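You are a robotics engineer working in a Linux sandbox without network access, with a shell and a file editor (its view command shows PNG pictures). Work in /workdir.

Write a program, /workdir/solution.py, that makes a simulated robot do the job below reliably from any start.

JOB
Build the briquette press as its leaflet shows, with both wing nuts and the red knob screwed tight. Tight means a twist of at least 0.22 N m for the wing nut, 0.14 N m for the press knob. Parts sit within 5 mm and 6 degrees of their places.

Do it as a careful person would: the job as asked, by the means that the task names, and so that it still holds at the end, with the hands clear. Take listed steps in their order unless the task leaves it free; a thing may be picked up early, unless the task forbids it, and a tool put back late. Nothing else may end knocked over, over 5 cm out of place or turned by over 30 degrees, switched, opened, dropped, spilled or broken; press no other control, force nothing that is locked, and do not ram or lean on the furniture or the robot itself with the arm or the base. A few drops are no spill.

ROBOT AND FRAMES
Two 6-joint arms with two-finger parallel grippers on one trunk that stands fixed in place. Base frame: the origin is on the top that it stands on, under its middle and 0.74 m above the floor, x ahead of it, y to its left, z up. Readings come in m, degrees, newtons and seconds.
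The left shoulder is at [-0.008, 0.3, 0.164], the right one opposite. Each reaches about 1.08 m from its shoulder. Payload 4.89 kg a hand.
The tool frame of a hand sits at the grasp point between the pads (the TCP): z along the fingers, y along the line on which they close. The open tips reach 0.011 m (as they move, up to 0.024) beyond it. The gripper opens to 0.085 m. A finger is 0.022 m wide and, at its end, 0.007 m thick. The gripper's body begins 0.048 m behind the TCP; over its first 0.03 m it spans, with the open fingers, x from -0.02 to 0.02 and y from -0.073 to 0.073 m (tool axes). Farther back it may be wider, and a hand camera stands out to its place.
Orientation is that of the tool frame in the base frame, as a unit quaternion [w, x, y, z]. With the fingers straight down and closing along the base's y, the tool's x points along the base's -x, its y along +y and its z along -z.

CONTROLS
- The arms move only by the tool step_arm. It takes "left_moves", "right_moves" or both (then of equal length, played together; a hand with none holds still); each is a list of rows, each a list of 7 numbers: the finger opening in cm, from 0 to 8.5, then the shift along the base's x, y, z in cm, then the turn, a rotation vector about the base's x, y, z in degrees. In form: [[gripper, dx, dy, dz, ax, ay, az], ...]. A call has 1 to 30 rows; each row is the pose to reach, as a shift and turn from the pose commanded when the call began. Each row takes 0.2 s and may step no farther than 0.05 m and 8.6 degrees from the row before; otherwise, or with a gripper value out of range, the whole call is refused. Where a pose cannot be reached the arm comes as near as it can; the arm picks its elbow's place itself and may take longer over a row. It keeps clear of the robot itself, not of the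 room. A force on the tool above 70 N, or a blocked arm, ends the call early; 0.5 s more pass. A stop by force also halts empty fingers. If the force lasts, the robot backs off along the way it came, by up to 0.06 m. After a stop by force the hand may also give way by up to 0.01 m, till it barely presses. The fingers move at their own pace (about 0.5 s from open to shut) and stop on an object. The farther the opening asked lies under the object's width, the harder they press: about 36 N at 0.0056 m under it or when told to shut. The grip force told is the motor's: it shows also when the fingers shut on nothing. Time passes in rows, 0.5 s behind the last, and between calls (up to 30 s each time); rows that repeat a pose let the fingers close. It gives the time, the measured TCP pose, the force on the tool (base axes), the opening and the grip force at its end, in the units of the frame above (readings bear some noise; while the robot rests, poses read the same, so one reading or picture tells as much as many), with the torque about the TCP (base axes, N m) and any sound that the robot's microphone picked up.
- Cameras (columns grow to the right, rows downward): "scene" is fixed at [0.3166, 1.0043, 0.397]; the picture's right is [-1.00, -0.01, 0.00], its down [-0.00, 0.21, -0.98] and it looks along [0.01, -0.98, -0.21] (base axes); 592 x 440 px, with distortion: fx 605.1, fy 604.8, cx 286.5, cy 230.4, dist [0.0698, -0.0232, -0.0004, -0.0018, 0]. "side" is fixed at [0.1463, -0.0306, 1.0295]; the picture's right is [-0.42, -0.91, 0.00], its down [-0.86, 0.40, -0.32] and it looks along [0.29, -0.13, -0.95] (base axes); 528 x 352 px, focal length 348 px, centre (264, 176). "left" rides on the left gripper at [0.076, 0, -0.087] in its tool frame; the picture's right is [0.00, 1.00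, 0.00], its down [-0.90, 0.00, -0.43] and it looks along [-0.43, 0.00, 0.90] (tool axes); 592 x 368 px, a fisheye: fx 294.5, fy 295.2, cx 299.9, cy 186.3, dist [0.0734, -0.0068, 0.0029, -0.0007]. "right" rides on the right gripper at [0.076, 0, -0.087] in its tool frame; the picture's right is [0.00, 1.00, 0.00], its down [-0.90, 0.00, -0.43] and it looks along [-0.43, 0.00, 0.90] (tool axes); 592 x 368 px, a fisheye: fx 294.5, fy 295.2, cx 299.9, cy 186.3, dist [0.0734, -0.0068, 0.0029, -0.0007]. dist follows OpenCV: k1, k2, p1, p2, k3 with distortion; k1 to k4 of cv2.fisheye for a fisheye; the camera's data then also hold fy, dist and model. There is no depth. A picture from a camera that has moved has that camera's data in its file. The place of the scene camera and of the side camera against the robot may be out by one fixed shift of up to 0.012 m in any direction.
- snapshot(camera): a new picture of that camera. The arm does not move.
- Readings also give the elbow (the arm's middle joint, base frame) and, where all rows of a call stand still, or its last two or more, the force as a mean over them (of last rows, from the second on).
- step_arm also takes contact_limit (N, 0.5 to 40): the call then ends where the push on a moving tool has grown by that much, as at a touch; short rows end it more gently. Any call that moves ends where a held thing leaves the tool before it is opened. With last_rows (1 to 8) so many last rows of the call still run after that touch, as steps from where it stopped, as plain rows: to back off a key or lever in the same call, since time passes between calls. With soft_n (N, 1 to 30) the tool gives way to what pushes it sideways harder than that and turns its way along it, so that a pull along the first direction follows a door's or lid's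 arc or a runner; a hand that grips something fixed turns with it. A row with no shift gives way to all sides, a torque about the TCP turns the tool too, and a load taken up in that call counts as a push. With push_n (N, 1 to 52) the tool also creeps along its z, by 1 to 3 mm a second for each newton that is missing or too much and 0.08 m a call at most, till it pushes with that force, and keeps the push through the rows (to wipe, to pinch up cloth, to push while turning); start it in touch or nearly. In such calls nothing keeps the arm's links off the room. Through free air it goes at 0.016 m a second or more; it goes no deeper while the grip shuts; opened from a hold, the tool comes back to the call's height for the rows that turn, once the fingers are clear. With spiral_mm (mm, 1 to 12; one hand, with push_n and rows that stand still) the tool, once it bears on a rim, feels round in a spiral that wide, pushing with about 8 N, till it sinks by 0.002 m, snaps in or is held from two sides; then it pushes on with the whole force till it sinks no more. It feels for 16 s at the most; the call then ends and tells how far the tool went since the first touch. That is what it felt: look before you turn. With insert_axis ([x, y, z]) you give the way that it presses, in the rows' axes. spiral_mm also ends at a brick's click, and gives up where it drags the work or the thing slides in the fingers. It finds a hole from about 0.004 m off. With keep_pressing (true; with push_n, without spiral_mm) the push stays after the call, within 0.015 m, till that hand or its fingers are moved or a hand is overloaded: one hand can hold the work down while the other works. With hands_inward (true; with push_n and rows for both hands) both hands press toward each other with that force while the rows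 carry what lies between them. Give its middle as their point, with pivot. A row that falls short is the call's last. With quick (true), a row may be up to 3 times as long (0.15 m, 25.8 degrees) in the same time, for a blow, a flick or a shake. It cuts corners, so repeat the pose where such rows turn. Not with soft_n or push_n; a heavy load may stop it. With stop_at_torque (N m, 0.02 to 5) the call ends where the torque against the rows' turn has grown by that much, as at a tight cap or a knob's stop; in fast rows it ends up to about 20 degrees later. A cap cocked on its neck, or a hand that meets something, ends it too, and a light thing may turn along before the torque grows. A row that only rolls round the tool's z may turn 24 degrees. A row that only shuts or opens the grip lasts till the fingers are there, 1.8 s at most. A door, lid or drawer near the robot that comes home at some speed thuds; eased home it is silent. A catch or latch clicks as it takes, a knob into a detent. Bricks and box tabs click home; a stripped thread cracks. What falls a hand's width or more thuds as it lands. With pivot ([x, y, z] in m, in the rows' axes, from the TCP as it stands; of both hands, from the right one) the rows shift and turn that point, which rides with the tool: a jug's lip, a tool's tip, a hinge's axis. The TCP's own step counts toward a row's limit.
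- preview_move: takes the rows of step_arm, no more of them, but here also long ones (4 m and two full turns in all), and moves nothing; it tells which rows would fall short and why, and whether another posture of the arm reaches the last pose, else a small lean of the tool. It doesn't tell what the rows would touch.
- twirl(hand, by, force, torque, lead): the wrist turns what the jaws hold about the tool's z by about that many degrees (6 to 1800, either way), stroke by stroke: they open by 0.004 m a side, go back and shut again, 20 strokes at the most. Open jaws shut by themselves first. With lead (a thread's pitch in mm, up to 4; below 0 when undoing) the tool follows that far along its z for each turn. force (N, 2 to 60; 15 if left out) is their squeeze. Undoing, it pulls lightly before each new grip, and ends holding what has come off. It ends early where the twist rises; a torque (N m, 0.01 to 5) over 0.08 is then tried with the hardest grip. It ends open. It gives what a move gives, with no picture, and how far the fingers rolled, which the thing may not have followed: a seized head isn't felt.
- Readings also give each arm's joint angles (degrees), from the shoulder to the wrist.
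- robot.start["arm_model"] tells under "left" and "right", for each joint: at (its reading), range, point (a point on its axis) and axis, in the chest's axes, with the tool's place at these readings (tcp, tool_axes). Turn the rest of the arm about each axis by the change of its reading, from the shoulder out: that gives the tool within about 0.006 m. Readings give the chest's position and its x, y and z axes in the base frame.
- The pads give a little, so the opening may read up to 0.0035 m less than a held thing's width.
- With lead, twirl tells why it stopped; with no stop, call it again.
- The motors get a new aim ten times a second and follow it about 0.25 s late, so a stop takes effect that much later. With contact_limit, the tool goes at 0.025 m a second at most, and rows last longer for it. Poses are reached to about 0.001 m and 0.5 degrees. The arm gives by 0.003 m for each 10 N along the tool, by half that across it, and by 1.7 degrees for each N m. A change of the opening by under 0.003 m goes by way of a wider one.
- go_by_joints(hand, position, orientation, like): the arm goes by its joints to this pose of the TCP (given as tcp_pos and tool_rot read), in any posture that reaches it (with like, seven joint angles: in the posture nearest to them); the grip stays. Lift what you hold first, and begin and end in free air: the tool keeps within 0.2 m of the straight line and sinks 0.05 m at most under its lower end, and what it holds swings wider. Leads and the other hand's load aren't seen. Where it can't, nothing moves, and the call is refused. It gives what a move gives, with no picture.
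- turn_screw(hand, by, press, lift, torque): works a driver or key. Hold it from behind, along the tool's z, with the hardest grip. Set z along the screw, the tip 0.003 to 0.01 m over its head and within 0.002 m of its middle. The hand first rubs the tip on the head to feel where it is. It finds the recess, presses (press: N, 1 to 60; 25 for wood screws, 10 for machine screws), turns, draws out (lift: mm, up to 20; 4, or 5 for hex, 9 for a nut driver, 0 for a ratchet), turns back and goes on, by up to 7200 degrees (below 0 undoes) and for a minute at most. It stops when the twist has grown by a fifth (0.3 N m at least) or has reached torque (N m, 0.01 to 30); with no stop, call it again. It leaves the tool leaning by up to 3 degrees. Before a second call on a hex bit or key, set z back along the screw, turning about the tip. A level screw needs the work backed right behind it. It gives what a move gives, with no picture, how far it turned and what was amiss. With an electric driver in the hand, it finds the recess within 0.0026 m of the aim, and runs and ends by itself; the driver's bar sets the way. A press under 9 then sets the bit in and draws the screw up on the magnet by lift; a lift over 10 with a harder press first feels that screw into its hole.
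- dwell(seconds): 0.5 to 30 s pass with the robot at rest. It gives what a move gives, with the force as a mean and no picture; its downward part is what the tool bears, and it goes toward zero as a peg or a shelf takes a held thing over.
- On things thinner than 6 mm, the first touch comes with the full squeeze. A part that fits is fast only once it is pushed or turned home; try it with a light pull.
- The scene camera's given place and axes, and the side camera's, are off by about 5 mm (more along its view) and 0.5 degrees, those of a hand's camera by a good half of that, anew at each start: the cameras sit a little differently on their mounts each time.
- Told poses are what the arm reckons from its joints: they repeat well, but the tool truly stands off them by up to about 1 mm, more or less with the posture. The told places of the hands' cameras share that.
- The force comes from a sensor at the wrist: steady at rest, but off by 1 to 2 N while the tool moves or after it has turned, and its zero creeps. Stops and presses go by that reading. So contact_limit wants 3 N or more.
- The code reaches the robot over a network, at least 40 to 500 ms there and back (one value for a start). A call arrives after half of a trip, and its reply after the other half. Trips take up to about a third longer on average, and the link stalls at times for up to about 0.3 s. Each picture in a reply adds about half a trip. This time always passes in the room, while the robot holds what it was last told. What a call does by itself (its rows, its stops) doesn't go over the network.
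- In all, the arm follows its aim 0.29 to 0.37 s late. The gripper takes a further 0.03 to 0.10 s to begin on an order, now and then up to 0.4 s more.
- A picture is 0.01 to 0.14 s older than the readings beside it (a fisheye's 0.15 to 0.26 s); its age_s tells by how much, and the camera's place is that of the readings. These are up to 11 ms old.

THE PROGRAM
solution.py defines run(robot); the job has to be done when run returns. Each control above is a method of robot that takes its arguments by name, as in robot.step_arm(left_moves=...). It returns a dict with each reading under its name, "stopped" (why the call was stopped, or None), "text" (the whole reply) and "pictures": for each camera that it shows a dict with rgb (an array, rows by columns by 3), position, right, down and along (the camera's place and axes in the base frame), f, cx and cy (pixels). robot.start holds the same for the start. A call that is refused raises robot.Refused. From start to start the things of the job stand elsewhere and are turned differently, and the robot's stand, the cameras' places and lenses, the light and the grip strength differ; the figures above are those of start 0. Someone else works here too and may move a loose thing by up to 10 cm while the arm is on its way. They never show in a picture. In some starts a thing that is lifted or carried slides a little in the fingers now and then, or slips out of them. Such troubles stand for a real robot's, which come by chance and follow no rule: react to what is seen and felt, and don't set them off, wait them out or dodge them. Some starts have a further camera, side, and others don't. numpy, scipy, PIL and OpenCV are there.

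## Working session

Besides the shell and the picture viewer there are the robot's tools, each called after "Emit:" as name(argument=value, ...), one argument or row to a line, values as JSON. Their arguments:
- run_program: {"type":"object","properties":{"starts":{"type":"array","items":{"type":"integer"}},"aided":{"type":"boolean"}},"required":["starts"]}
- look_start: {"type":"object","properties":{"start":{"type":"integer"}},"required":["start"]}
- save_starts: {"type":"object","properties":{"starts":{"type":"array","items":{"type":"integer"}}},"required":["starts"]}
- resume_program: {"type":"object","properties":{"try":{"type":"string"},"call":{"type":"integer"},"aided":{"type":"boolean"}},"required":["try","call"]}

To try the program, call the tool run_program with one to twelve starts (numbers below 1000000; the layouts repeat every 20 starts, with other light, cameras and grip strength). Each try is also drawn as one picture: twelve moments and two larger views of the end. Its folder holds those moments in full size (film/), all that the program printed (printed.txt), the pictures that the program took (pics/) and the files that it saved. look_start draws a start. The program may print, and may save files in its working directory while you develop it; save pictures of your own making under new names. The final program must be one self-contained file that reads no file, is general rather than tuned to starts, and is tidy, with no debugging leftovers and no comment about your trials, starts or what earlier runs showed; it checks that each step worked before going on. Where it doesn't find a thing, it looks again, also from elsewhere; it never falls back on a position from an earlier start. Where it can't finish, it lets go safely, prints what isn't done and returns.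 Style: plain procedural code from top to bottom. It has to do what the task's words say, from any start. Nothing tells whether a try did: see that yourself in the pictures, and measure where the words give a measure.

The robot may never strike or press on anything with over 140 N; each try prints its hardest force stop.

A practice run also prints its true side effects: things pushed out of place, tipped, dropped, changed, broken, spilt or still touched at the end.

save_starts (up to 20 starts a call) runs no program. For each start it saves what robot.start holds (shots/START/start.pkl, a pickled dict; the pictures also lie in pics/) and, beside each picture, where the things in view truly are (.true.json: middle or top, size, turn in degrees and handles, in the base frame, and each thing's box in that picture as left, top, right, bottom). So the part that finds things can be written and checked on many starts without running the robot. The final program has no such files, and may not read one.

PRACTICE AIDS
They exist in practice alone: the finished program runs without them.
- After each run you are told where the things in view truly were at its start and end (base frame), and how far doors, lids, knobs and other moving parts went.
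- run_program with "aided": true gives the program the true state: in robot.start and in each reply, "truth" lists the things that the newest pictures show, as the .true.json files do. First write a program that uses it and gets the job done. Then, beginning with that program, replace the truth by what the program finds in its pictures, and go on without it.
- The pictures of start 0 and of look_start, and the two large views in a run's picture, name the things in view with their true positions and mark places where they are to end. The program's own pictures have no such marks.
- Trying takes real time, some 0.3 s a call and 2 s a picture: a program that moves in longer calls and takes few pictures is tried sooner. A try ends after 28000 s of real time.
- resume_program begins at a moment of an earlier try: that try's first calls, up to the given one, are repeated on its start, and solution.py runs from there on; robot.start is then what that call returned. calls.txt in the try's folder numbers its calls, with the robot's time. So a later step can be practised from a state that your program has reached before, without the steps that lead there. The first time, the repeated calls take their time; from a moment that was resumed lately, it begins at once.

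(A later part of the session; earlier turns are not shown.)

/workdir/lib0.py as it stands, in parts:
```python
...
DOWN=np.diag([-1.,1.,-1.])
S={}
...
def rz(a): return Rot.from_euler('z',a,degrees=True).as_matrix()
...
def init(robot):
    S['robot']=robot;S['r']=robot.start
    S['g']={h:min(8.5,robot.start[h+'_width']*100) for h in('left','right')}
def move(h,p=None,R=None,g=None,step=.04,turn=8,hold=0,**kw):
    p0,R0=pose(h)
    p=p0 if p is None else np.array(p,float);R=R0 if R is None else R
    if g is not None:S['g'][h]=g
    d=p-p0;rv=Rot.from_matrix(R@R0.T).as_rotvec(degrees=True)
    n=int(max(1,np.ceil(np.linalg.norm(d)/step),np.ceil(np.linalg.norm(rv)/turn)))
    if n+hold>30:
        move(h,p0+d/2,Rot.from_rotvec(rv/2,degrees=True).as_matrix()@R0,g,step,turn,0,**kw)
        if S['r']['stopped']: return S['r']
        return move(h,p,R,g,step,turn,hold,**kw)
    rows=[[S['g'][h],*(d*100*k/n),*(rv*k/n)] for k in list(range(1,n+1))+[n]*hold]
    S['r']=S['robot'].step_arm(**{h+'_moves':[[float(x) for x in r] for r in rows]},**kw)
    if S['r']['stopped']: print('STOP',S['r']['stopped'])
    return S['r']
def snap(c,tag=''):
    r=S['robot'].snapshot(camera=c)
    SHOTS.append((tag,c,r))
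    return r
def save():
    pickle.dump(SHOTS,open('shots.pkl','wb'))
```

View /workdir/v/a.png

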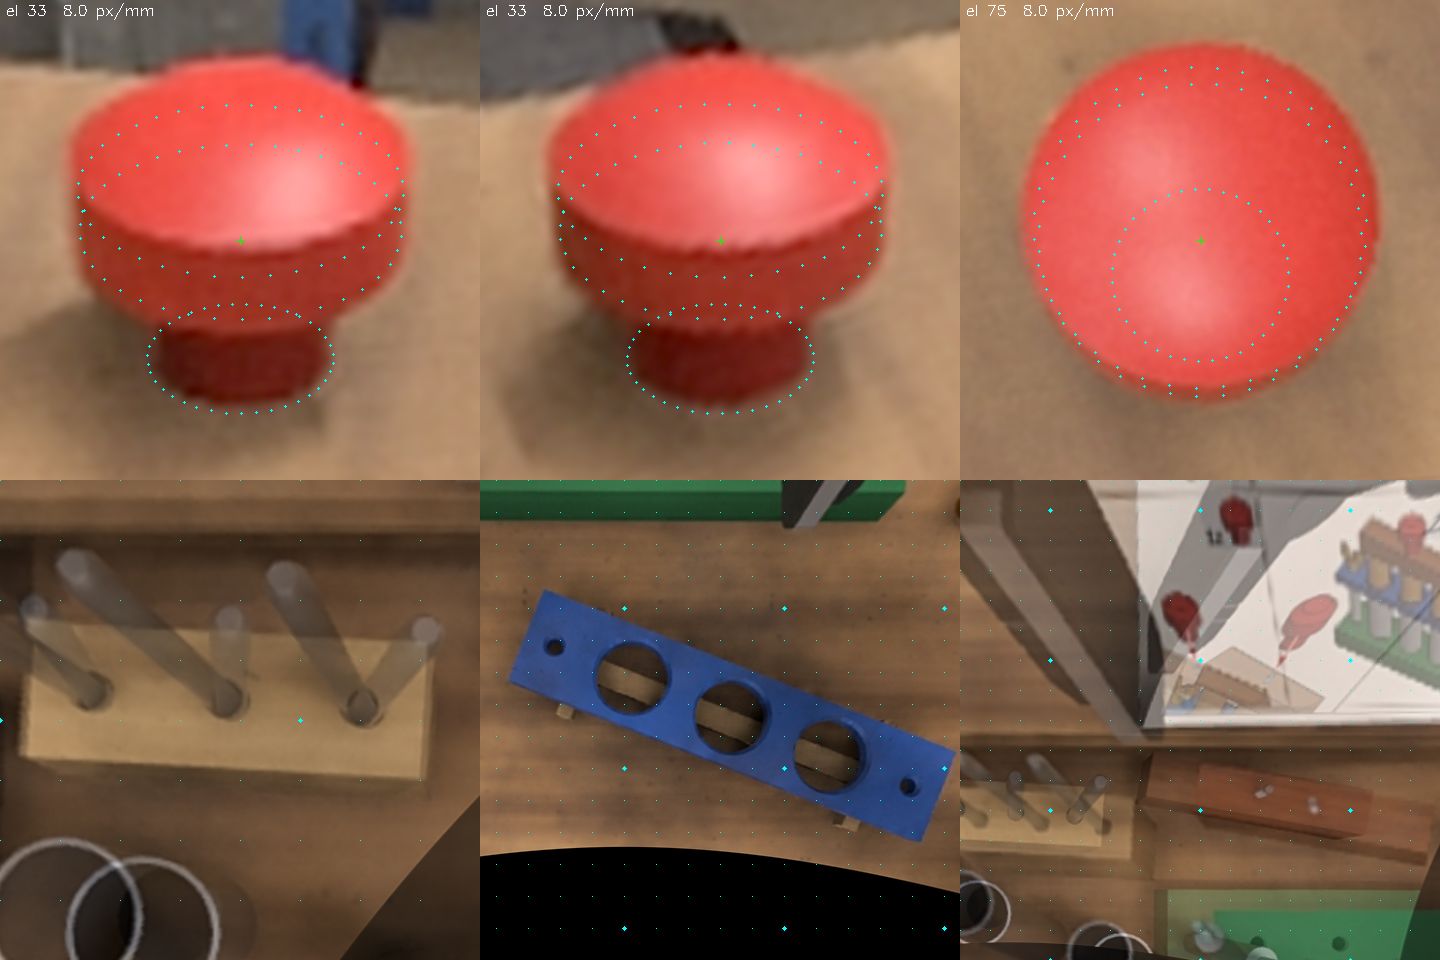

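```bash
cd /workdir && cat >> lib0.py <<'E'
def tip(w): return .011+np.sqrt(.057**2-(.0373+(w-.085)/2)**2)-.0431
def rep(h,tag):
    r=S['r'];print(tag,'t',r['clock'],'p',r[h+'_tcp_pos'],'F',r[h+'_force'],'M',r[h+'_wrist_torque'],'w',r[h+'_width'],r[h+'_grip_force'],{k:v for k,v in r.items() if k not in S['robot'].start and 'joints allow' not in k})
def pick(h,xy,ztip,w,yaw,op=1.2,H=.2):
    R=rz(yaw)@DOWN
    move(h,[*xy,H],R,g=w*100+op)
    move(h,[*xy,ztip+tip(w)+.03],R);move(h,[*xy,ztip+tip(w)],R,step=.005,contact_limit=6)
    move(h,[*xy,ztip+tip(w)],R,g=0,hold=1);rep(h,'grip')
    move(h,[*xy,H],R,step=.02)
def put(h,xy,z,w,yaw,pre,op=.8,H=.2,lim=8):
    R=rz(yaw)@DOWN
    move(h,[*xy,H],R);move(h,[*xy,z+pre],R,hold=2);rep(h,'above');snap(h,'above')
    move(h,[*xy,z-.003],R,step=.005,contact_limit=lim);rep(h,'down %.4f'%z)
    if op:
        move(h,g=w*100+op);move(h,[*xy,H],R,step=.02)
E
cat > exp.py <<'E'
B=np.array([.40495,-.131]);u=np.array([np.cos(np.radians(-90.2)),np.sin(np.radians(-90.2))])
def run(robot):
    init(robot);h='left'
    move(h,[.45,0,.3])
    for k,xy,e in zip((1,0,-1),[(.5026,.0793),(.5052,.1233),(.5077,.1674)],(0,.001,.002)):
        pick(h,xy,.078,.01,0,H=.22);put(h,B+u*k*.064+[e,0],.078+tip(.01),.01,0,.026,H=.22)
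    for k,xy,e,yaw in zip((1,0,-1),[(.2507,.0364),(.1438,.0633),(.329,.065)],(0,.001,.002),(0,-90,90)):
        pick(h,xy,.003,.036,yaw);put(h,B+u*k*.064+[e,0],.027+tip(.036),.036,-90,.087)
    for k,xy,e,yaw in zip((1,0,-1),[(.3279,.1314),(.4326,.1467),(.400,.0579)],(0,.001,.002),(0,0,90)):
        pick(h,xy,.045,.041,yaw);put(h,B+u*k*.064+[e,0],.069+tip(.041),.041,-90,.022)
    snap(h)
    pick(h,(.2307,-.164),.006,.058,-111.6);put(h,B,.084+tip(.058),.058,-90.2,.024)
    snap(h)
    save()
E
cat lib0.py exp.py > solution.py
```

```text
(no output)
```

Emit:
run_program(
  starts=[0],
  aided=true,
)

```text
start 0: the program ran to its end; ended at 198 s after 113 calls; force stops 1, the hardest at 70 N; side effects: none; picture: runs/005_start0/film.png
truly, at the start (base frame, m): press base middle [0.405, -0.131, 0.054], turned -90.0 degrees; core pin middle [0.507, 0.168, 0.055], turned -93.0 degrees; ejector disc middle [0.251, 0.037, 0.008], turned -78.0 degrees; press pipe middle [0.328, 0.132, 0.038], turned -63.0 degrees; hollow plunger middle [0.493, -0.259, 0.056], turned -88.0 degrees; core pin middle [0.505, 0.124, 0.055], turned -93.0 degrees; ejector disc middle [0.144, 0.063, 0.008], turned -102.0 degrees; press pipe middle [0.4, 0.058, 0.038], turned -68.0 degrees; hollow plunger middle [0.42, -0.437, 0.056], turned -113.0 degrees; core pin middle [0.502, 0.08, 0.055], turned -93.0 degrees; ejector disc middle [0.329, 0.065, 0.008], turned -103.0 degrees; press pipe middle [0.432, 0.147, 0.038], turned -81.0 degrees; hollow plunger middle [0.493, -0.389, 0.056], turned -72.0 degrees; guide plate middle [0.231, -0.164, 0.017], turned -111.0 degrees; press bar middle [0.524, -0.069, 0.016], turned -100.0 degrees; wing nut middle [0.372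, -0.325, 0.013], turned -32.0 degrees
truly, at the end (base frame, m): press base middle [0.405, -0.133, 0.054], turned -90.0 degrees; core pin middle [0.405, -0.069, 0.054], turned -94.0 degrees; ejector disc middle [0.405, -0.196, 0.032], turned -165.0 degrees; press pipe middle [0.405, -0.195, 0.062], turned -147.0 degrees; hollow plunger middle [0.493, -0.259, 0.056], turned -88.0 degrees; core pin middle [0.405, -0.134, 0.054], turned -93.0 degrees; ejector disc middle [0.406, -0.134, 0.032], turned -105.0 degrees; press pipe middle [0.418, 0.065, 0.021], turned -88.0 degrees; hollow plunger middle [0.42, -0.437, 0.056], turned -113.0 degrees; core pin middle [0.405, -0.195, 0.054], turned -93.0 degrees; ejector disc middle [0.327, 0.068, 0.008], turned -104.0 degrees; press pipe middle [0.406, -0.133, 0.062], turned -170.0 degrees; hollow plunger middle [0.493, -0.389, 0.056], turned -72.0 degrees; guide plate middle [0.406, -0.11, 0.11], turned -90.0 degrees; press bar middle [0.524, -0.069, 0.016], turned -100.0 degrees; wing nut middle [0.372, -0.325, 0.013], turned -32.0 degrees
063, -0.1305, 0.1141] F [0.4, 1.0, -1.8] M [-0.09, 0.14, 0.07] w 0.0405 35.5 {'left_mean force': [0.91, 0.76, -2.08], 'right_mean force': [-0.53, -0.22, 0.41], 'stops so far': '1, the hardest at 70 N'}
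STOP stopped in row 6 (left hand): the force on the tool changed by as much as was asked; the commanded pose now lies on the row's line, as far along as the tool got
down 0.0918 t 159.2 p [0.4064, -0.1307, 0.0952] F [0.6, -0.2, 0.6] M [0.05, 0.09, 0.0] w 0.0405 35.5 {'stops so far': '1, the hardest at 70 N', 'stopped in row 6 (left hand)': "the force on the tool changed by as much as was asked; the commanded pose now lies on the row's line, as far along as the tool got"}
grip t 169.4 p [0.3989, -0.0039, 0.197] F [0.0, -0.3, -0.1] M [0.05, 0.02, 0.01] w 0.0 29.0 {'left hand out of reach, approached as far as the arm can': 'row 1 (row 1: joint 6 at its end (1 is at the shoulder); short by 0.017 m and 7.0 degrees)', 'stops so far': '1, the hardest at 70 N'}
above t 175.9 p [0.4083, -0.0682, 0.1281] F [-2.8, 0.5, 34.0] M [0.08, 0.05, -0.01] w 0.0 25.8 {'left_mean force': [-2.49, 0.41, 32.22], 'right_mean force': [-0.46, -0.07, 0.09], 'stops so far': '1, the hardest at 70 N'}
STOP stopped in row 2 (left hand): the force on the tool changed by as much as was asked; the commanded pose now lies on the row's line, as far along as the tool got
down 0.0918 t 177.2 p [0.4085, -0.0681, 0.1282] F [0.0, -0.6, 4.6] M [0.08, 0.03, 0.01] w 0.0 29.2 {'stops so far': '1, the hardest at 70 N', 'stopped in row 2 (left hand)': "the force on the tool changed by as much as was asked; the commanded pose now lies on the row's line, as far along as the tool got"}
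grip t 187.7 p [0.2304, -0.1642, 0.0261] F [0.7, 0.2, 0.7] M [0.04, 0.02, -0.03] w 0.0581 35.6 {'stops so far': '1, the hardest at 70 N'}
above t 193.3 p [0.4054, -0.1263, 0.128] F [1.0, 16.0, 1.4] M [0.05, -0.02, 0.08] w 0.0581 36.1 {'left_mean force': [1.4, 16.54, 2.09], 'right_mean force': [-0.34, -0.32, 0.62], 'stops so far': '1, the hardest at 70 N'}
STOP stopped in row 5 (left hand): the force on the tool changed by as much as was asked; the commanded pose now lies on the row's line, as far along as the tool got
down 0.1037 t 195.0 p [0.4057, -0.1281, 0.1174] F [0.0, -1.2, -2.1] M [-0.08, 0.02, -0.01] w 0.0581 35.8 {'stops so far': '1, the hardest at 70 N', 'stopped in row 5 (left hand)': "the force on the tool changed by as much as was asked; the commanded pose now lies on the row's line, as far along as the tool got"}
```

```bash
cd /workdir; cut -c1-260 runs/005*/printed.txt | head -24
```

```text
grip t 7.3 p [0.5025, 0.08, 0.1031] F [0.0, -0.7, 0.6] M [0.06, 0.02, -0.02] w 0.01 35.2 {}
above t 13.1 p [0.4053, -0.1953, 0.1296] F [0.3, 0.0, -0.5] M [0.0, 0.05, -0.01] w 0.01 35.7 {'left_mean force': [0.34, -0.25, -0.84], 'right_mean force': [-0.2, -0.09, 0.44]}
down 0.1029 t 15.2 p [0.4048, -0.195, 0.1021] F [-0.2, 1.1, 6.0] M [0.06, 0.05, -0.01] w 0.01 36.2 {}
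grip t 25.6 p [0.5056, 0.1237, 0.1027] F [-0.8, 0.7, 0.6] M [0.0, 0.11, 0.0] w 0.01 35.5 {}
above t 31.4 p [0.4065, -0.1306, 0.1287] F [0.0, 0.6, -0.1] M [-0.11, -0.01, -0.03] w 0.01 35.6 {'left_mean force': [0.37, 0.04, -0.81], 'right_mean force': [-0.57, 0.53, 0.58]}
down 0.1029 t 33.6 p [0.406, -0.1313, 0.1018] F [-1.7, 1.5, 3.3] M [0.1, 0.06, 0.03] w 0.01 35.8 {}
grip t 44.3 p [0.5078, 0.168, 0.1031] F [0.3, -0.3, 0.7] M [0.02, -0.03, 0.0] w 0.01 35.6 {}
above t 50.1 p [0.4071, -0.0665, 0.129] F [0.2, -0.4, -0.4] M [0.07, 0.02, 0.03] w 0.01 35.6 {'left_mean force': [0.25, -0.52, -0.68], 'right_mean force': [-0.35, 0.29, 0.28]}
down 0.1029 t 52.1 p [0.4073, -0.0671, 0.1015] F [-1.2, 1.5, 4.6] M [0.08, 0.06, -0.04] w 0.01 35.6 {}
grip t 62.6 p [0.2502, 0.0369, 0.0262] F [0.2, 0.5, 3.7] M [0.02, 0.01, 0.0] w 0.0351 35.7 {}
above t 69.6 p [0.4051, -0.1955, 0.138] F [0.9, 1.0, 0.1] M [-0.14, 0.21, 0.06] w 0.0348 35.4 {'left_mean force': [0.99, 0.62, -0.79], 'right_mean force': [-0.4, -0.22, 0.1]}
STOP stopped in row 19 (left hand): the force on the tool changed by as much as was asked; the commanded pose now lies on the row's line, as far along as the tool got
down 0.0504 t 74.2 p [0.4048, -0.1949, 0.0562] F [-0.4, -0.8, 1.0] M [0.12, -0.09, -0.02] w 0.0348 35.7 {'stopped in row 19 (left hand)': "the force on the tool changed by as much as was asked; the commanded pose now lies on the row's line, as far along as the
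grip t 85.0 p [0.1438, 0.0639, 0.0268] F [0.0, -0.3, 0.1] M [0.02, 0.01, -0.02] w 0.0351 36.0 {}
above t 91.5 p [0.4058, -0.1307, 0.1378] F [0.0, -0.4, -0.1] M [0.03, -0.02, 0.0] w 0.0351 36.1 {'left_mean force': [0.04, -0.46, -0.66], 'right_mean force': [-0.42, -0.2, 0.48]}
STOP stopped in row 19 (left hand): the force on the tool changed by as much as was asked; the commanded pose now lies on the row's line, as far along as the tool got
down 0.0504 t 96.2 p [0.406, -0.1313, 0.0563] F [-0.2, -0.1, 0.8] M [0.03, -0.01, -0.01] w 0.0351 35.8 {'stopped in row 19 (left hand)': "the force on the tool changed by as much as was asked; the commanded pose now lies on the row's line, as far along as the 
STOP stopped in row 3 (left hand): the force on the tool changed by as much as was asked; the commanded pose now lies on the row's line, as far along as the tool got
STOP stopped in row 2 (left hand): the force on the tool passed its limit at 70 N (the readings are from after the stop); the commanded pose is now the measured one
grip t 108.8 p [0.3291, 0.0647, 0.0401] F [1.8, 0.7, 5.3] M [-0.13, 0.08, 0.01] w 0.0 25.9 {'stops so far': '1, the hardest at 70 N', 'stopped in row 2 (left hand)': 'the force on the tool passed its limit at 70 N (the readings are from after the stop); the co
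above t 117.9 p [0.4074, -0.0667, 0.1373] F [1.2, 2.5, -1.5] M [-0.26, 0.32, 0.12] w 0.0 27.6 {'left_mean force': [1.33, 2.2, -1.46], 'right_mean force': [-0.58, -0.39, 0.71], 'stops so far': '1, the hardest at 70 N'}
STOP stopped in row 4 (left hand): the force on the tool changed by as much as was asked; the commanded pose now lies on the row's line, as far along as the tool got
down 0.0504 t 119.5 p [0.4078, -0.067, 0.1281] F [0.1, -0.1, 1.0] M [0.01, 0.01, -0.01] w 0.0 27.4 {'stops so far': '1, the hardest at 70 N', 'stopped in row 4 (left hand)': "the force on the tool changed by as much as was asked; the commanded pose now lies on
grip t 130.0 p [0.3278, 0.1317, 0.0679] F [0.6, 0.4, -0.1] M [-0.04, 0.11, -0.02] w 0.0408 35.8 {'stops so far': '1, the hardest at 70 N'}
```

```bash
cd /workdir; sed -n 54,62p runs/005*/calls.txt; cut -c1-130 runs/005*/printed.txt | sed -n 25,30p
python3 - <<'E'
s=open('lib0.py').read()
s=s.replace("{k:v for k,v in r.items() if k not in S['robot'].start and 'joints allow' not in k}","{k:v for k,v in r.items() if not k.startswith(('left_','right_','chest','stop','text','pict','truth','clock')) and 'joints allow' not in k}").replace("print('STOP',S['r']['stopped'])","print('STOP',S['r']['stopped'][:80])")
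s=s.replace("    move(h,[*xy,H],R,g=w*100+op)","    move(h,[*xy,H],DOWN,g=w*100+op);move(h,[*xy,H],R)").replace("    move(h,[*xy,H],R);move(h,[*xy,z+pre],R,hold=2)","    move(h,[*xy,H],DOWN);move(h,[*xy,H],R);move(h,[*xy,z+pre],R,hold=2)")
open('lib0.py','w').write(s)
E
cat > exp.py <<'E'
B=np.array([.40495,-.131]);u=np.array([np.cos(np.radians(-90.2)),np.sin(np.radians(-90.2))])
def tr(*names):
    print('   TRUTH',[(t['name'],t['centre'],t['yaw'],t['tilt']) for t in S['r']['truth'] if t['name'].split()[-1] in names])
def run(robot):
    init(robot);h='left'
    pick(h,(.329,.065),.003,.036,-45);put(h,B-u*.064+[.002,0],.036+tip(.036),.036,-90,.078)
    for k,xy,e,yaw in zip((1,0,-1),[(.3279,.1314),(.4326,.1467),(.400,.0579)],(0,.001,.002),(0,0,-90)):
        pick(h,xy,.045,.041,yaw);put(h,B+u*k*.064+[e,0],.069+tip(.041),.041,-90,.022)
    tr('pipe','base')
    pick(h,(.2307,-.164),.006,.058,-111.6);put(h,B,.084+tip(.058),.058,-90.2,.024)
    snap(h);tr('plate','base')
    move(h,[.35,.3,.3],DOWN)
    h='right'
    move(h,[.4,-.4,.3],DOWN)
    pick(h,(.372,-.325),.003,.018,-32);put(h,B+u*.114,.103+tip(.018),.018,0,.013,op=0,lim=4)
    snap(h)
    for i in range(3):
        S['r']=robot.twirl(hand=h,by=1800,lead=1.25,torque=.3);rep(h,'twirl');tr('nut','base');print(S['r']['stopped'])
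    snap(h)
    save()
E
cat lib0.py exp.py > solution.py
```

```text
54 96.2 s step_arm
55 97.3 s step_arm
56 99.6 s step_arm
57 104.9 s step_arm
58 106.3 s step_arm
59 107.6 s step_arm
60 108.8 s step_arm
61 111.1 s step_arm
62 116.4 s step_arm
above t 137.2 p [0.4048, -0.1949, 0.1137] F [0.8, 1.2, -1.3] M [-0.12, 0.17, 0.05] w 0.0405 34.5 {'left_mean force': [1.07, 0.81, 
STOP stopped in row 5 (left hand): the force on the tool changed by as much as was asked; the commanded pose now lies on the row's
down 0.0918 t 139.3 p [0.4049, -0.195, 0.0921] F [0.5, -0.5, 0.1] M [0.02, 0.03, 0.0] w 0.0405 34.0 {'stops so far': '1, the harde
grip t 150.2 p [0.4325, 0.1468, 0.0683] F [-0.1, -0.4, 2.4] M [0.08, 0.09, 0.01] w 0.0405 35.3 {'stops so far': '1, the hardest at
above t 157.1 p [0.4063, -0.1305, 0.1141] F [0.4, 1.0, -1.8] M [-0.09, 0.14, 0.07] w 0.0405 35.5 {'left_mean force': [0.91, 0.76, 
STOP stopped in row 6 (left hand): the force on the tool changed by as much as was asked; the commanded pose now lies on the row's
```

Emit:
resume_program(
  try="runs/005_start0",
  call=56,
  aided=true,
)

```text
start 0: the program ran to its end; ended at 256 s after 84 calls; force stops 0; side effects: press plate is still touched; picture: runs/006_start0/film.png
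truly, at the start (base frame, m): press base middle [0.405, -0.131, 0.054], turned -90.0 degrees; core pin middle [0.507, 0.168, 0.055], turned -93.0 degrees; ejector disc middle [0.251, 0.037, 0.008], turned -78.0 degrees; press pipe middle [0.328, 0.132, 0.038], turned -63.0 degrees; hollow plunger middle [0.493, -0.259, 0.056], turned -88.0 degrees; core pin middle [0.505, 0.124, 0.055], turned -93.0 degrees; ejector disc middle [0.144, 0.063, 0.008], turned -102.0 degrees; press pipe middle [0.4, 0.058, 0.038], turned -68.0 degrees; hollow plunger middle [0.42, -0.437, 0.056], turned -113.0 degrees; core pin middle [0.502, 0.08, 0.055], turned -93.0 degrees; ejector disc middle [0.329, 0.065, 0.008], turned -103.0 degrees; press pipe middle [0.432, 0.147, 0.038], turned -81.0 degrees; hollow plunger middle [0.493, -0.389, 0.056], turned -72.0 degrees; guide plate middle [0.231, -0.164, 0.017], turned -111.0 degrees; press bar middle [0.524, -0.069, 0.016], turned -100.0 degrees; wing nut middle [0.372, -0.325, 0.013], turned -32.0 degrees
truly, at the end (base frame, m): press base middle [0.405, -0.133, 0.054], turned -90.0 degrees; core pin middle [0.405, -0.069, 0.054], turned -93.0 degrees; ejector disc middle [0.405, -0.196, 0.032], turned -164.0 degrees; press pipe middle [0.405, -0.195, 0.062], turned -153.0 degrees; hollow plunger middle [0.493, -0.259, 0.056], turned -88.0 degrees; core pin middle [0.405, -0.134, 0.054], turned -93.0 degrees; ejector disc middle [0.406, -0.133, 0.032], turned -105.0 degrees; press pipe middle [0.407, -0.068, 0.062], turned -72.0 degrees; hollow plunger middle [0.42, -0.437, 0.056], turned -113.0 degrees; core pin middle [0.405, -0.195, 0.054], turned -92.0 degrees; ejector disc middle [0.406, -0.069, 0.032], turned -135.0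 degrees; press pipe middle [0.406, -0.134, 0.062], turned -171.0 degrees; hollow plunger middle [0.493, -0.389, 0.056], turned -72.0 degrees; guide plate middle [0.406, -0.111, 0.11], turned -90.0 degrees; press bar middle [0.524, -0.069, 0.016], turned -100.0 degrees; wing nut middle [0.358, -0.355, 0.008], turned -21.0 degrees
t 170.2 p [0.4066, -0.1311, 0.0922] F [0.3, 0.3, 0.3] M [-0.04, 0.04, 0.0] w 0.0405 35.5 {}
grip t 184.4 p [0.4001, 0.0576, 0.0681] F [-0.6, 0.0, 2.6] M [0.01, -0.06, 0.0] w 0.0408 35.4 {}
above t 194.4 p [0.4066, -0.0667, 0.1143] F [0.2, 0.2, -1.1] M [-0.03, 0.04, -0.01] w 0.0408 34.3 {}
STOP stopped in row 6 (left hand): the force on the tool changed by as much as was as
down 0.0918 t 196.6 p [0.4076, -0.0665, 0.093] F [-0.1, 0.4, 0.1] M [-0.02, -0.01, -0.01] w 0.0408 35.3 {}
   TRUTH [('press base', [0.405, -0.131, 0.054], -90.0, 0), ('press pipe', [0.404, -0.196, 0.062], -153.0, 0), ('press pipe', [0.407, -0.066, 0.062], -72.0, 0), ('press pipe', [0.406, -0.131, 0.062], -171.0, 0)]
grip t 211.4 p [0.2313, -0.1641, 0.0258] F [-0.3, -0.5, 0.8] M [0.12, -0.02, -0.01] w 0.0581 35.3 {}
above t 222.0 p [0.4059, -0.1263, 0.1284] F [1.0, 17.4, 2.7] M [0.05, -0.11, 0.13] w 0.0581 35.8 {}
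STOP stopped in row 5 (left hand): the force on the tool changed by as much as was as
down 0.1037 t 223.7 p [0.406, -0.1287, 0.1175] F [-0.3, -0.6, -2.8] M [-0.01, -0.04, 0.01] w 0.0581 36.0 {}
   TRUTH [('press base', [0.405, -0.133, 0.054], -90.0, 0), ('guide plate', [0.406, -0.111, 0.11], -90.0, 2)]
grip t 241.5 p [0.3718, -0.3255, 0.0278] F [-0.3, -0.2, -0.2] M [0.04, -0.04, -0.01] w 0.0181 35.6 {}
STOP stopped in row 8 (right hand): the held thing left the tool; the commanded pose 
above t 247.4 p [0.4046, -0.2448, 0.142] F [-1.2, -0.8, -0.3] M [0.16, -0.16, -0.01] w 0.0 26.8 {}
STOP stopped in row 4 (right hand): the force on the tool changed by as much as was a
down 0.1278 t 249.1 p [0.4048, -0.2458, 0.1319] F [0.2, 0.0, 0.7] M [-0.01, 0.03, 0.0] w 0.0 26.7 {}
twirl t 251.4 p [0.4047, -0.2458, 0.132] F [0.0, 0.0, 0.7] M [0.0, 0.01, 0.0] w 0.0 26.7 {'fingers rolled': 0.0, 'strokes': 0}
   TRUTH [('press base', [0.405, -0.133, 0.054], -90.0, 0), ('wing nut', [0.358, -0.355, 0.008], -21.0, 117)]
the jaws are shut, and hold nothing
twirl t 253.6 p [0.4047, -0.2458, 0.132] F [-0.4, 0.0, 0.6] M [0.02, -0.05, 0.0] w 0.0 26.2 {'fingers rolled': 0.0, 'strokes': 0}
   TRUTH [('press base', [0.405, -0.133, 0.054], -90.0, 0), ('wing nut', [0.358, -0.355, 0.008], -21.0, 117)]
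the jaws are shut, and hold nothing
twirl t 255.8 p [0.4047, -0.2458, 0.132] F [-0.3, 0.2, 0.7] M [-0.01, -0.06, 0.0] w 0.0 26.8 {'fingers rolled': 0.0, 'strokes': 0}
   TRUTH [('press base', [0.405, -0.133, 0.054], -90.0, 0), ('wing nut', [0.358, -0.355, 0.008], -21.0, 117)]
the jaws are shut, and hold nothing
```

```bash
cd /workdir; cut -c1-330 runs/006*/printed.txt | head -24
```

```text
grip t 109.0 p [0.3298, 0.0649, 0.0271] F [-1.0, 0.6, 3.2] M [-0.07, 0.01, -0.04] w 0.0359 35.9 {}
above t 118.0 p [0.4071, -0.0668, 0.1379] F [-0.1, 0.7, -0.4] M [-0.09, 0.06, 0.01] w 0.0348 35.5 {}
down 0.0594 t 122.2 p [0.4069, -0.0665, 0.0562] F [0.1, -0.5, 0.6] M [0.08, 0.0, 0.0] w 0.0348 36.1 {}
grip t 134.7 p [0.3281, 0.1313, 0.068] F [-0.4, 1.0, 2.6] M [-0.02, 0.07, 0.02] w 0.0408 35.0 {}
above t 144.3 p [0.4046, -0.195, 0.114] F [0.5, 0.9, -1.9] M [-0.09, 0.13, 0.05] w 0.0408 35.2 {}
STOP stopped in row 6 (left hand): the force on the tool changed by as much as was as
down 0.0918 t 146.7 p [0.4045, -0.1955, 0.0925] F [0.3, 0.0, 0.2] M [-0.03, 0.04, 0.0] w 0.0408 35.5 {}
grip t 158.7 p [0.4325, 0.1469, 0.0682] F [0.0, 0.2, 2.7] M [-0.01, 0.05, 0.01] w 0.0405 35.6 {}
above t 167.8 p [0.4057, -0.1312, 0.113] F [1.0, 0.6, -1.9] M [-0.04, 0.23, 0.06] w 0.0405 36.1 {}
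STOP stopped in row 5 (left hand): the force on the tool changed by as much as was as
down 0.0918 t 170.2 p [0.4066, -0.1311, 0.0922] F [0.3, 0.3, 0.3] M [-0.04, 0.04, 0.0] w 0.0405 35.5 {}
grip t 184.4 p [0.4001, 0.0576, 0.0681] F [-0.6, 0.0, 2.6] M [0.01, -0.06, 0.0] w 0.0408 35.4 {}
above t 194.4 p [0.4066, -0.0667, 0.1143] F [0.2, 0.2, -1.1] M [-0.03, 0.04, -0.01] w 0.0408 34.3 {}
STOP stopped in row 6 (left hand): the force on the tool changed by as much as was as
down 0.0918 t 196.6 p [0.4076, -0.0665, 0.093] F [-0.1, 0.4, 0.1] M [-0.02, -0.01, -0.01] w 0.0408 35.3 {}
   TRUTH [('press base', [0.405, -0.131, 0.054], -90.0, 0), ('press pipe', [0.404, -0.196, 0.062], -153.0, 0), ('press pipe', [0.407, -0.066, 0.062], -72.0, 0), ('press pipe', [0.406, -0.131, 0.062], -171.0, 0)]
grip t 211.4 p [0.2313, -0.1641, 0.0258] F [-0.3, -0.5, 0.8] M [0.12, -0.02, -0.01] w 0.0581 35.3 {}
above t 222.0 p [0.4059, -0.1263, 0.1284] F [1.0, 17.4, 2.7] M [0.05, -0.11, 0.13] w 0.0581 35.8 {}
STOP stopped in row 5 (left hand): the force on the tool changed by as much as was as
down 0.1037 t 223.7 p [0.406, -0.1287, 0.1175] F [-0.3, -0.6, -2.8] M [-0.01, -0.04, 0.01] w 0.0581 36.0 {}
   TRUTH [('press base', [0.405, -0.133, 0.054], -90.0, 0), ('guide plate', [0.406, -0.111, 0.11], -90.0, 2)]
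grip t 241.5 p [0.3718, -0.3255, 0.0278] F [-0.3, -0.2, -0.2] M [0.04, -0.04, -0.01] w 0.0181 35.6 {}
STOP stopped in row 8 (right hand): the held thing left the tool; the commanded pose 
above t 247.4 p [0.4046, -0.2448, 0.142] F [-1.2, -0.8, -0.3] M [0.16, -0.16, -0.01] w 0.0 26.8 {}
```

```bash
cd /workdir; cat > sheet.py <<'E'
import sys,cv2,numpy as np
fs=sys.argv[2:];n=int(sys.argv[1]);L=[]
for f in fs:
    im=cv2.imread(f)
    if 'left' in f or 'right' in f: im=im[::-1,::-1]
    im=cv2.resize(im,(592,368)).copy();cv2.putText(im,f.split('/')[-1],(5,360),0,.5,(0,255,255));L.append(im)
while len(L)%n:L.append(L[0]*0)
cv2.imwrite('v/a.png',np.vstack([np.hstack(L[j:j+n]) for j in range(0,len(L),n)]))
E
ls runs/006*/pics/*.png; python3 sheet.py 3 $(ls runs/006*/pics/*.png | tail -6 | head -4) runs/006*/film/11*; cat runs/006*/calls.txt | tr '\n' ';' | sed 's/ s step_arm//g'
```

```text
runs/006_start0/pics/086_left.png
runs/006_start0/pics/102_left.png
runs/006_start0/pics/118_left.png
runs/006_start0/pics/133_left.png
runs/006_start0/pics/149_left.png
runs/006_start0/pics/153_left.png
runs/006_start0/pics/167_right.png
runs/006_start0/pics/169_right.png
runs/006_start0/pics/173_right.png
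1 1.3;2 2.8;3 4.1;4 6.2;5 7.3;6 9.2;7 11.4;8 13.1;9 13.2 s snapshot;10 15.2;11 16.7;12 18.6;13 21.1;14 22.4;15 24.5;16 25.6;17 27.5;18 29.7;19 31.4;20 31.7 s snapshot;21 33.6;22 35.5;23 37.4;24 39.8;25 41.1;26 43.2;27 44.3;28 46.2;29 48.4;30 50.1;31 50.2 s snapshot;32 52.1;33 53.7;34 55.6;35 57.2;36 58.7;37 60.9;38 62.6;39 65.1;40 68.1;41 69.6;42 69.7 s snapshot;43 74.2;44 75.3;45 77.6;46 80.3;47 81.8;48 83.9;49 85.0;50 87.5;51 90.0;52 91.5;53 91.6 s snapshot;54 96.2;55 97.3;56 99.6;57 102.7;58 104.5;59 106.0;60 107.9;61 109.0;62 111.5;63 113.4;64 116.5;65 118.0;66 118.1 s snapshot;67 122.2;68 123.3;69 125.6;70 128.7;71 129.6;72 130.9;73 133.0;74 134.7;75 136.8;76 139.5;77 142.6;78 144.3;79 144.4 s snapshot;80 146.7;81 147.8;82 149.6;83 152.7;84 153.6;85 154.9;86 157.0;87 158.7;88 160.8;89 163.0;90 166.1;91 167.8;92 167.9 s snapshot;93 170.2;94 171.3;95 173.2;96 176.3;97 179.4;98 180.7;99 182.7;100 184.4;101 186.5;102 189.6;103 192.7;104 194.4;105 194.5 s snapshot;106 196.6;107 197.7;108 199.6;109 202.7;110 206.2;111 207.7;112 209.8;113 211.4;114 213.9;115 217.4;116 220.5;117 222.0;118 222.1 s snapshot;119 223.7;120 224.8;121 227.3;122 227.4 s snapshot;123 231.4;124 233.5;125 235.0;126 236.7;127 238.4;128 240.4;129 241.5;130 243.6;131 245.1;132 245.9;133 247.4;134 247.5 s snapshot;135 249.1;136 249.2 s snapshot;137 251.4 s twirl;138 253.6 s twirl;139 255.8 s twirl;140 255.9 s snapshot;
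```

View /workdir/v/a.png

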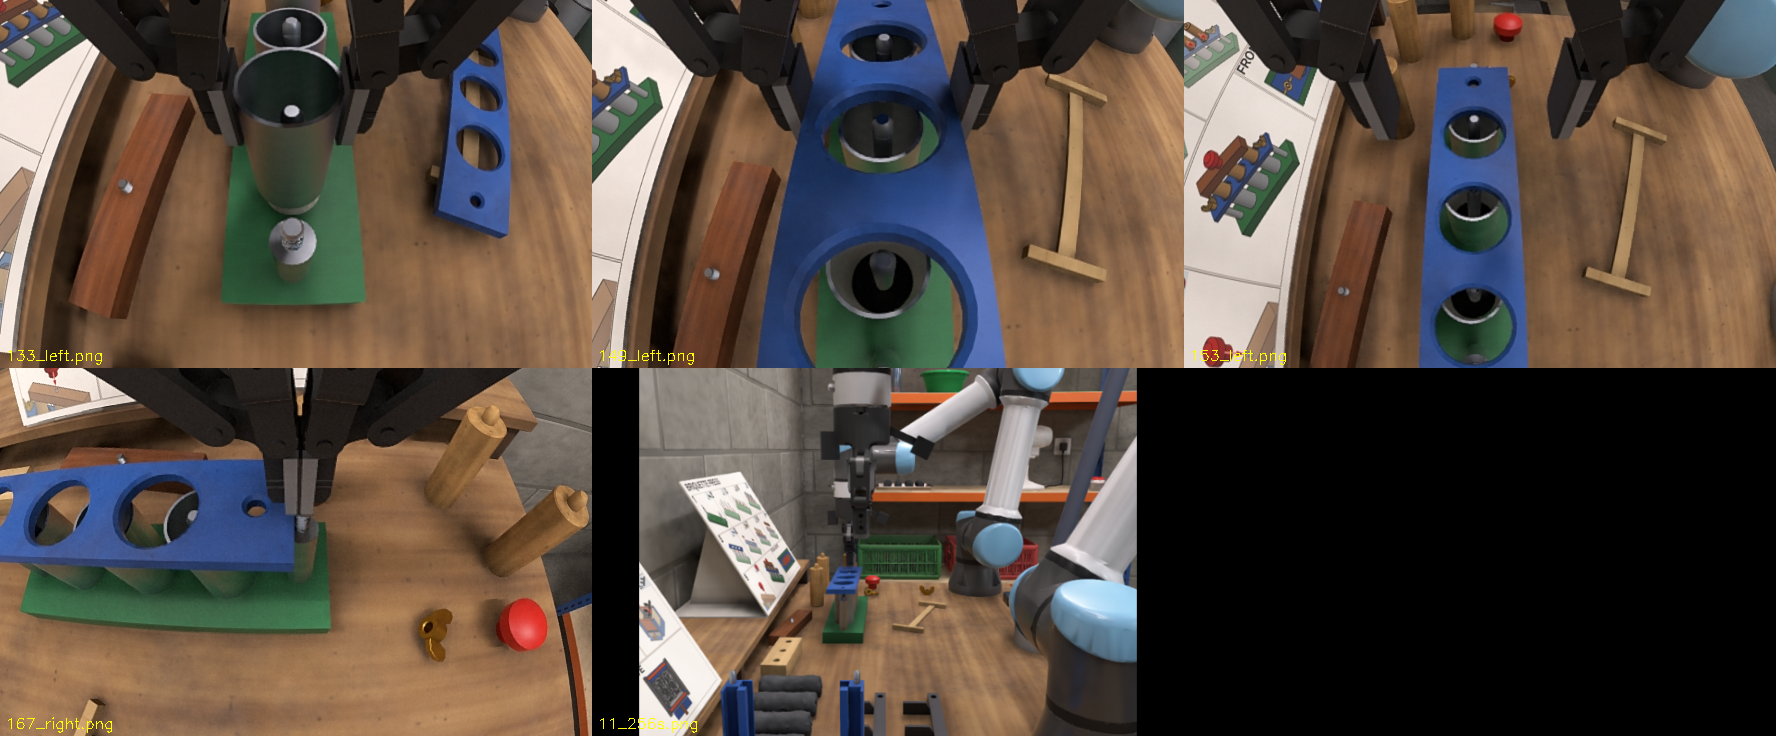

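```bash
cd /workdir; cat >> lib0.py <<'E'
B=np.array([.40495,-.131]);u=np.array([np.cos(np.radians(-90.2)),np.sin(np.radians(-90.2))])
def tr(*names):
    print('   TRUTH',[(t['name'],t['centre'],t['yaw'],t['tilt']) for t in S['r']['truth'] if t['name'].split()[-1] in names])
E
cat > exp.py <<'E'
def run(robot):
    init(robot);h='left';S['g'][h]=0
    snap('side');tr('plate')
    xy=(.2307,-.164);R=rz(-111.6)@DOWN
    move(h,[*xy,.2],R,step=.02);rep(h,'up');tr('plate');snap(h)
    move(h,[*B,.2],rz(-90.2)@DOWN);rep(h,'over');tr('plate');snap(h)
    move(h,[*B,.135],rz(-90.2)@DOWN,hold=2);rep(h,'above');tr('plate');snap(h)
    move(h,[*B,.102],rz(-90.2)@DOWN,step=.004,contact_limit=8);rep(h,'down');tr('plate','base','pipe');snap(h)
    move(h,g=6.8);move(h,[*B,.2],rz(-90.2)@DOWN);tr('plate','base','pipe')
    move(h,[.35,.3,.3],DOWN)
    h='right'
    move(h,[.4,-.4,.3],DOWN);snap(h)
    pick(h,(.372,-.325),.003,.018,-32);tr('nut');snap(h)
    xy=B+u*.114;R=rz(-32)@DOWN
    move(h,[*xy,.2],R,step=.02);tr('nut');move(h,[*xy,.142],R,step=.02,hold=2);tr('nut');snap(h)
    move(h,[*xy,.125],R,step=.002,contact_limit=4);rep(h,'down');tr('nut','base')
    for i in range(2):
        S['r']=robot.twirl(hand=h,by=1800,lead=1.25,torque=.3);rep(h,'twirl');tr('nut','base');print(S['r']['stopped'])
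    snap(h)
    save()
E
cat lib0.py exp.py > solution.py
```

```text
(no output)
```

Emit:
resume_program(
  try="runs/006_start0",
  call=113,
  aided=true,
)

```text
start 0: the program ran to its end; ended at 265 s after 28 calls; force stops 0; side effects: press plate is still touched; picture: runs/007_start0/film.png
truly, at the start (base frame, m): press base middle [0.405, -0.131, 0.054], turned -90.0 degrees; core pin middle [0.507, 0.168, 0.055], turned -93.0 degrees; ejector disc middle [0.251, 0.037, 0.008], turned -78.0 degrees; press pipe middle [0.328, 0.132, 0.038], turned -63.0 degrees; hollow plunger middle [0.493, -0.259, 0.056], turned -88.0 degrees; core pin middle [0.505, 0.124, 0.055], turned -93.0 degrees; ejector disc middle [0.144, 0.063, 0.008], turned -102.0 degrees; press pipe middle [0.4, 0.058, 0.038], turned -68.0 degrees; hollow plunger middle [0.42, -0.437, 0.056], turned -113.0 degrees; core pin middle [0.502, 0.08, 0.055], turned -93.0 degrees; ejector disc middle [0.329, 0.065, 0.008], turned -103.0 degrees; press pipe middle [0.432, 0.147, 0.038], turned -81.0 degrees; hollow plunger middle [0.493, -0.389, 0.056], turned -72.0 degrees; guide plate middle [0.231, -0.164, 0.017], turned -111.0 degrees; press bar middle [0.524, -0.069, 0.016], turned -100.0 degrees; wing nut middle [0.372, -0.325, 0.013], turned -32.0 degrees
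truly, at the end (base frame, m): press base middle [0.405, -0.138, 0.054], turned -90.0 degrees; core pin middle [0.405, -0.073, 0.054], turned -93.0 degrees; press pipe middle [0.404, -0.199, 0.062], turned -153.0 degrees; hollow plunger middle [0.493, -0.259, 0.056], turned -88.0 degrees; core pin middle [0.403, -0.137, 0.054], turned -90.0 degrees; ejector disc middle [0.405, -0.137, 0.032], turned -104.0 degrees; press pipe middle [0.407, -0.073, 0.062], turned -68.0 degrees; hollow plunger middle [0.42, -0.437, 0.056], turned -113.0 degrees; core pin middle [0.405, -0.199, 0.054], turned -94.0 degrees; ejector disc middle [0.406, -0.073, 0.032], turned -148.0 degrees; press pipe middle [0.406, -0.137, 0.062], turned -170.0 degrees; hollow plunger middle [0.493, -0.389, 0.056], turned -72.0 degrees; guide plate middle [0.388, -0.116, 0.109], turned -79.0 degrees; press bar middle [0.524, -0.069, 0.016], turned -100.0 degrees; wing nut middle [0.371, -0.324, 0.008], turned 153.0 degrees; wing nut middle [0.201, -0.367, 0.013], turned -16.0 degrees
   TRUTH [('guide plate', [0.231, -0.163, 0.017], -112.0, 0)]
up t 213.8 p [0.231, -0.1634, 0.2005] F [1.1, 1.7, -5.2] M [0.45, -0.32, -0.05] w 0.0581 36.1 {}
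   TRUTH [('guide plate', [0.229, -0.167, 0.196], -111.0, 42)]
over t 215.7 p [0.4046, -0.1322, 0.1992] F [-0.2, -0.8, -2.7] M [0.12, -0.04, -0.01] w 0.0581 36.1 {}
   TRUTH [('guide plate', [0.404, -0.136, 0.196], -90.0, 41)]
above t 217.3 p [0.4055, -0.1259, 0.1381] F [-0.3, 19.8, 9.2] M [0.01, -0.02, -0.08] w 0.0581 35.9 {}
   TRUTH [('guide plate', [0.405, -0.115, 0.136], -90.0, 18)]
STOP stopped in row 8 (left hand): the force on the tool changed by as much as was as
down t 219.6 p [0.4051, -0.1291, 0.1169] F [-0.8, 0.5, -2.9] M [-0.01, -0.1, 0.0] w 0.0581 36.1 {}
   TRUTH [('press base', [0.405, -0.138, 0.054], -90.0, 0), ('press pipe', [0.404, -0.199, 0.062], -153.0, 0), ('press pipe', [0.407, -0.073, 0.062], -68.0, 0), ('press pipe', [0.406, -0.137, 0.062], -170.0, 0), ('guide plate', [0.405, -0.116, 0.11], -90.0, 3)]
   TRUTH [('press base', [0.405, -0.138, 0.054], -90.0, 0), ('press pipe', [0.404, -0.199, 0.062], -153.0, 0), ('press pipe', [0.407, -0.073, 0.062], -68.0, 0), ('press pipe', [0.406, -0.137, 0.062], -170.0, 0), ('guide plate', [0.404, -0.116, 0.11], -90.0, 2)]
grip t 235.6 p [0.3721, -0.3256, 0.028] F [-0.6, 0.3, -0.3] M [-0.05, -0.08, 0.01] w 0.0181 35.6 {}
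   TRUTH [('wing nut', [0.372, -0.325, 0.184], -33.0, 1)]
   TRUTH [('wing nut', [0.406, -0.245, 0.185], -33.0, 1)]
   TRUTH [('wing nut', [0.404, -0.246, 0.127], -33.0, 0)]
STOP stopped in row 6 (right hand): the force on the tool changed by as much as was a
down t 243.5 p [0.4045, -0.2451, 0.1358] F [-0.8, -0.2, 0.4] M [0.02, -0.11, 0.0] w 0.0181 36.1 {}
   TRUTH [('press base', [0.405, -0.138, 0.054], -90.0, 0), ('wing nut', [0.405, -0.246, 0.121], -33.0, 0)]
twirl t 262.5 p [0.4055, -0.2449, 0.1344] F [-2.7, -1.3, 0.1] M [0.28, -0.3, 0.03] w 0.0 28.7 {'heard': 'thud', 'fingers rolled': 110.0, 'strokes': 2}
   TRUTH [('press base', [0.405, -0.138, 0.054], -90.0, 0), ('wing nut', [0.371, -0.324, 0.008], 153.0, 117)]
the grip shut on nothing
twirl t 264.7 p [0.4055, -0.2449, 0.1344] F [-2.4, -1.5, -0.2] M [0.31, -0.27, 0.04] w 0.0 28.7 {'fingers rolled': 0.0, 'strokes': 0}
   TRUTH [('press base', [0.405, -0.138, 0.054], -90.0, 0), ('wing nut', [0.371, -0.324, 0.008], 153.0, 117)]
the jaws are shut, and hold nothing
```

```bash
cd /workdir; cut -c1-330 runs/007*/printed.txt | head -10; python3 sheet.py 3 $(ls runs/007*/pics/*t.png)
```

```text
   TRUTH [('guide plate', [0.231, -0.163, 0.017], -112.0, 0)]
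up t 213.8 p [0.231, -0.1634, 0.2005] F [1.1, 1.7, -5.2] M [0.45, -0.32, -0.05] w 0.0581 36.1 {}
   TRUTH [('guide plate', [0.229, -0.167, 0.196], -111.0, 42)]
over t 215.7 p [0.4046, -0.1322, 0.1992] F [-0.2, -0.8, -2.7] M [0.12, -0.04, -0.01] w 0.0581 36.1 {}
   TRUTH [('guide plate', [0.404, -0.136, 0.196], -90.0, 41)]
above t 217.3 p [0.4055, -0.1259, 0.1381] F [-0.3, 19.8, 9.2] M [0.01, -0.02, -0.08] w 0.0581 35.9 {}
   TRUTH [('guide plate', [0.405, -0.115, 0.136], -90.0, 18)]
STOP stopped in row 8 (left hand): the force on the tool changed by as much as was as
down t 219.6 p [0.4051, -0.1291, 0.1169] F [-0.8, 0.5, -2.9] M [-0.01, -0.1, 0.0] w 0.0581 36.1 {}
   TRUTH [('press base', [0.405, -0.138, 0.054], -90.0, 0), ('press pipe', [0.404, -0.199, 0.062], -153.0, 0), ('press pipe', [0.407, -0.073, 0.062], -68.0, 0), ('press pipe', [0.406, -0.137, 0.062], -170.0, 0), ('guide plate', [0.405, -0.116, 0.11], -90.0, 3)]
```

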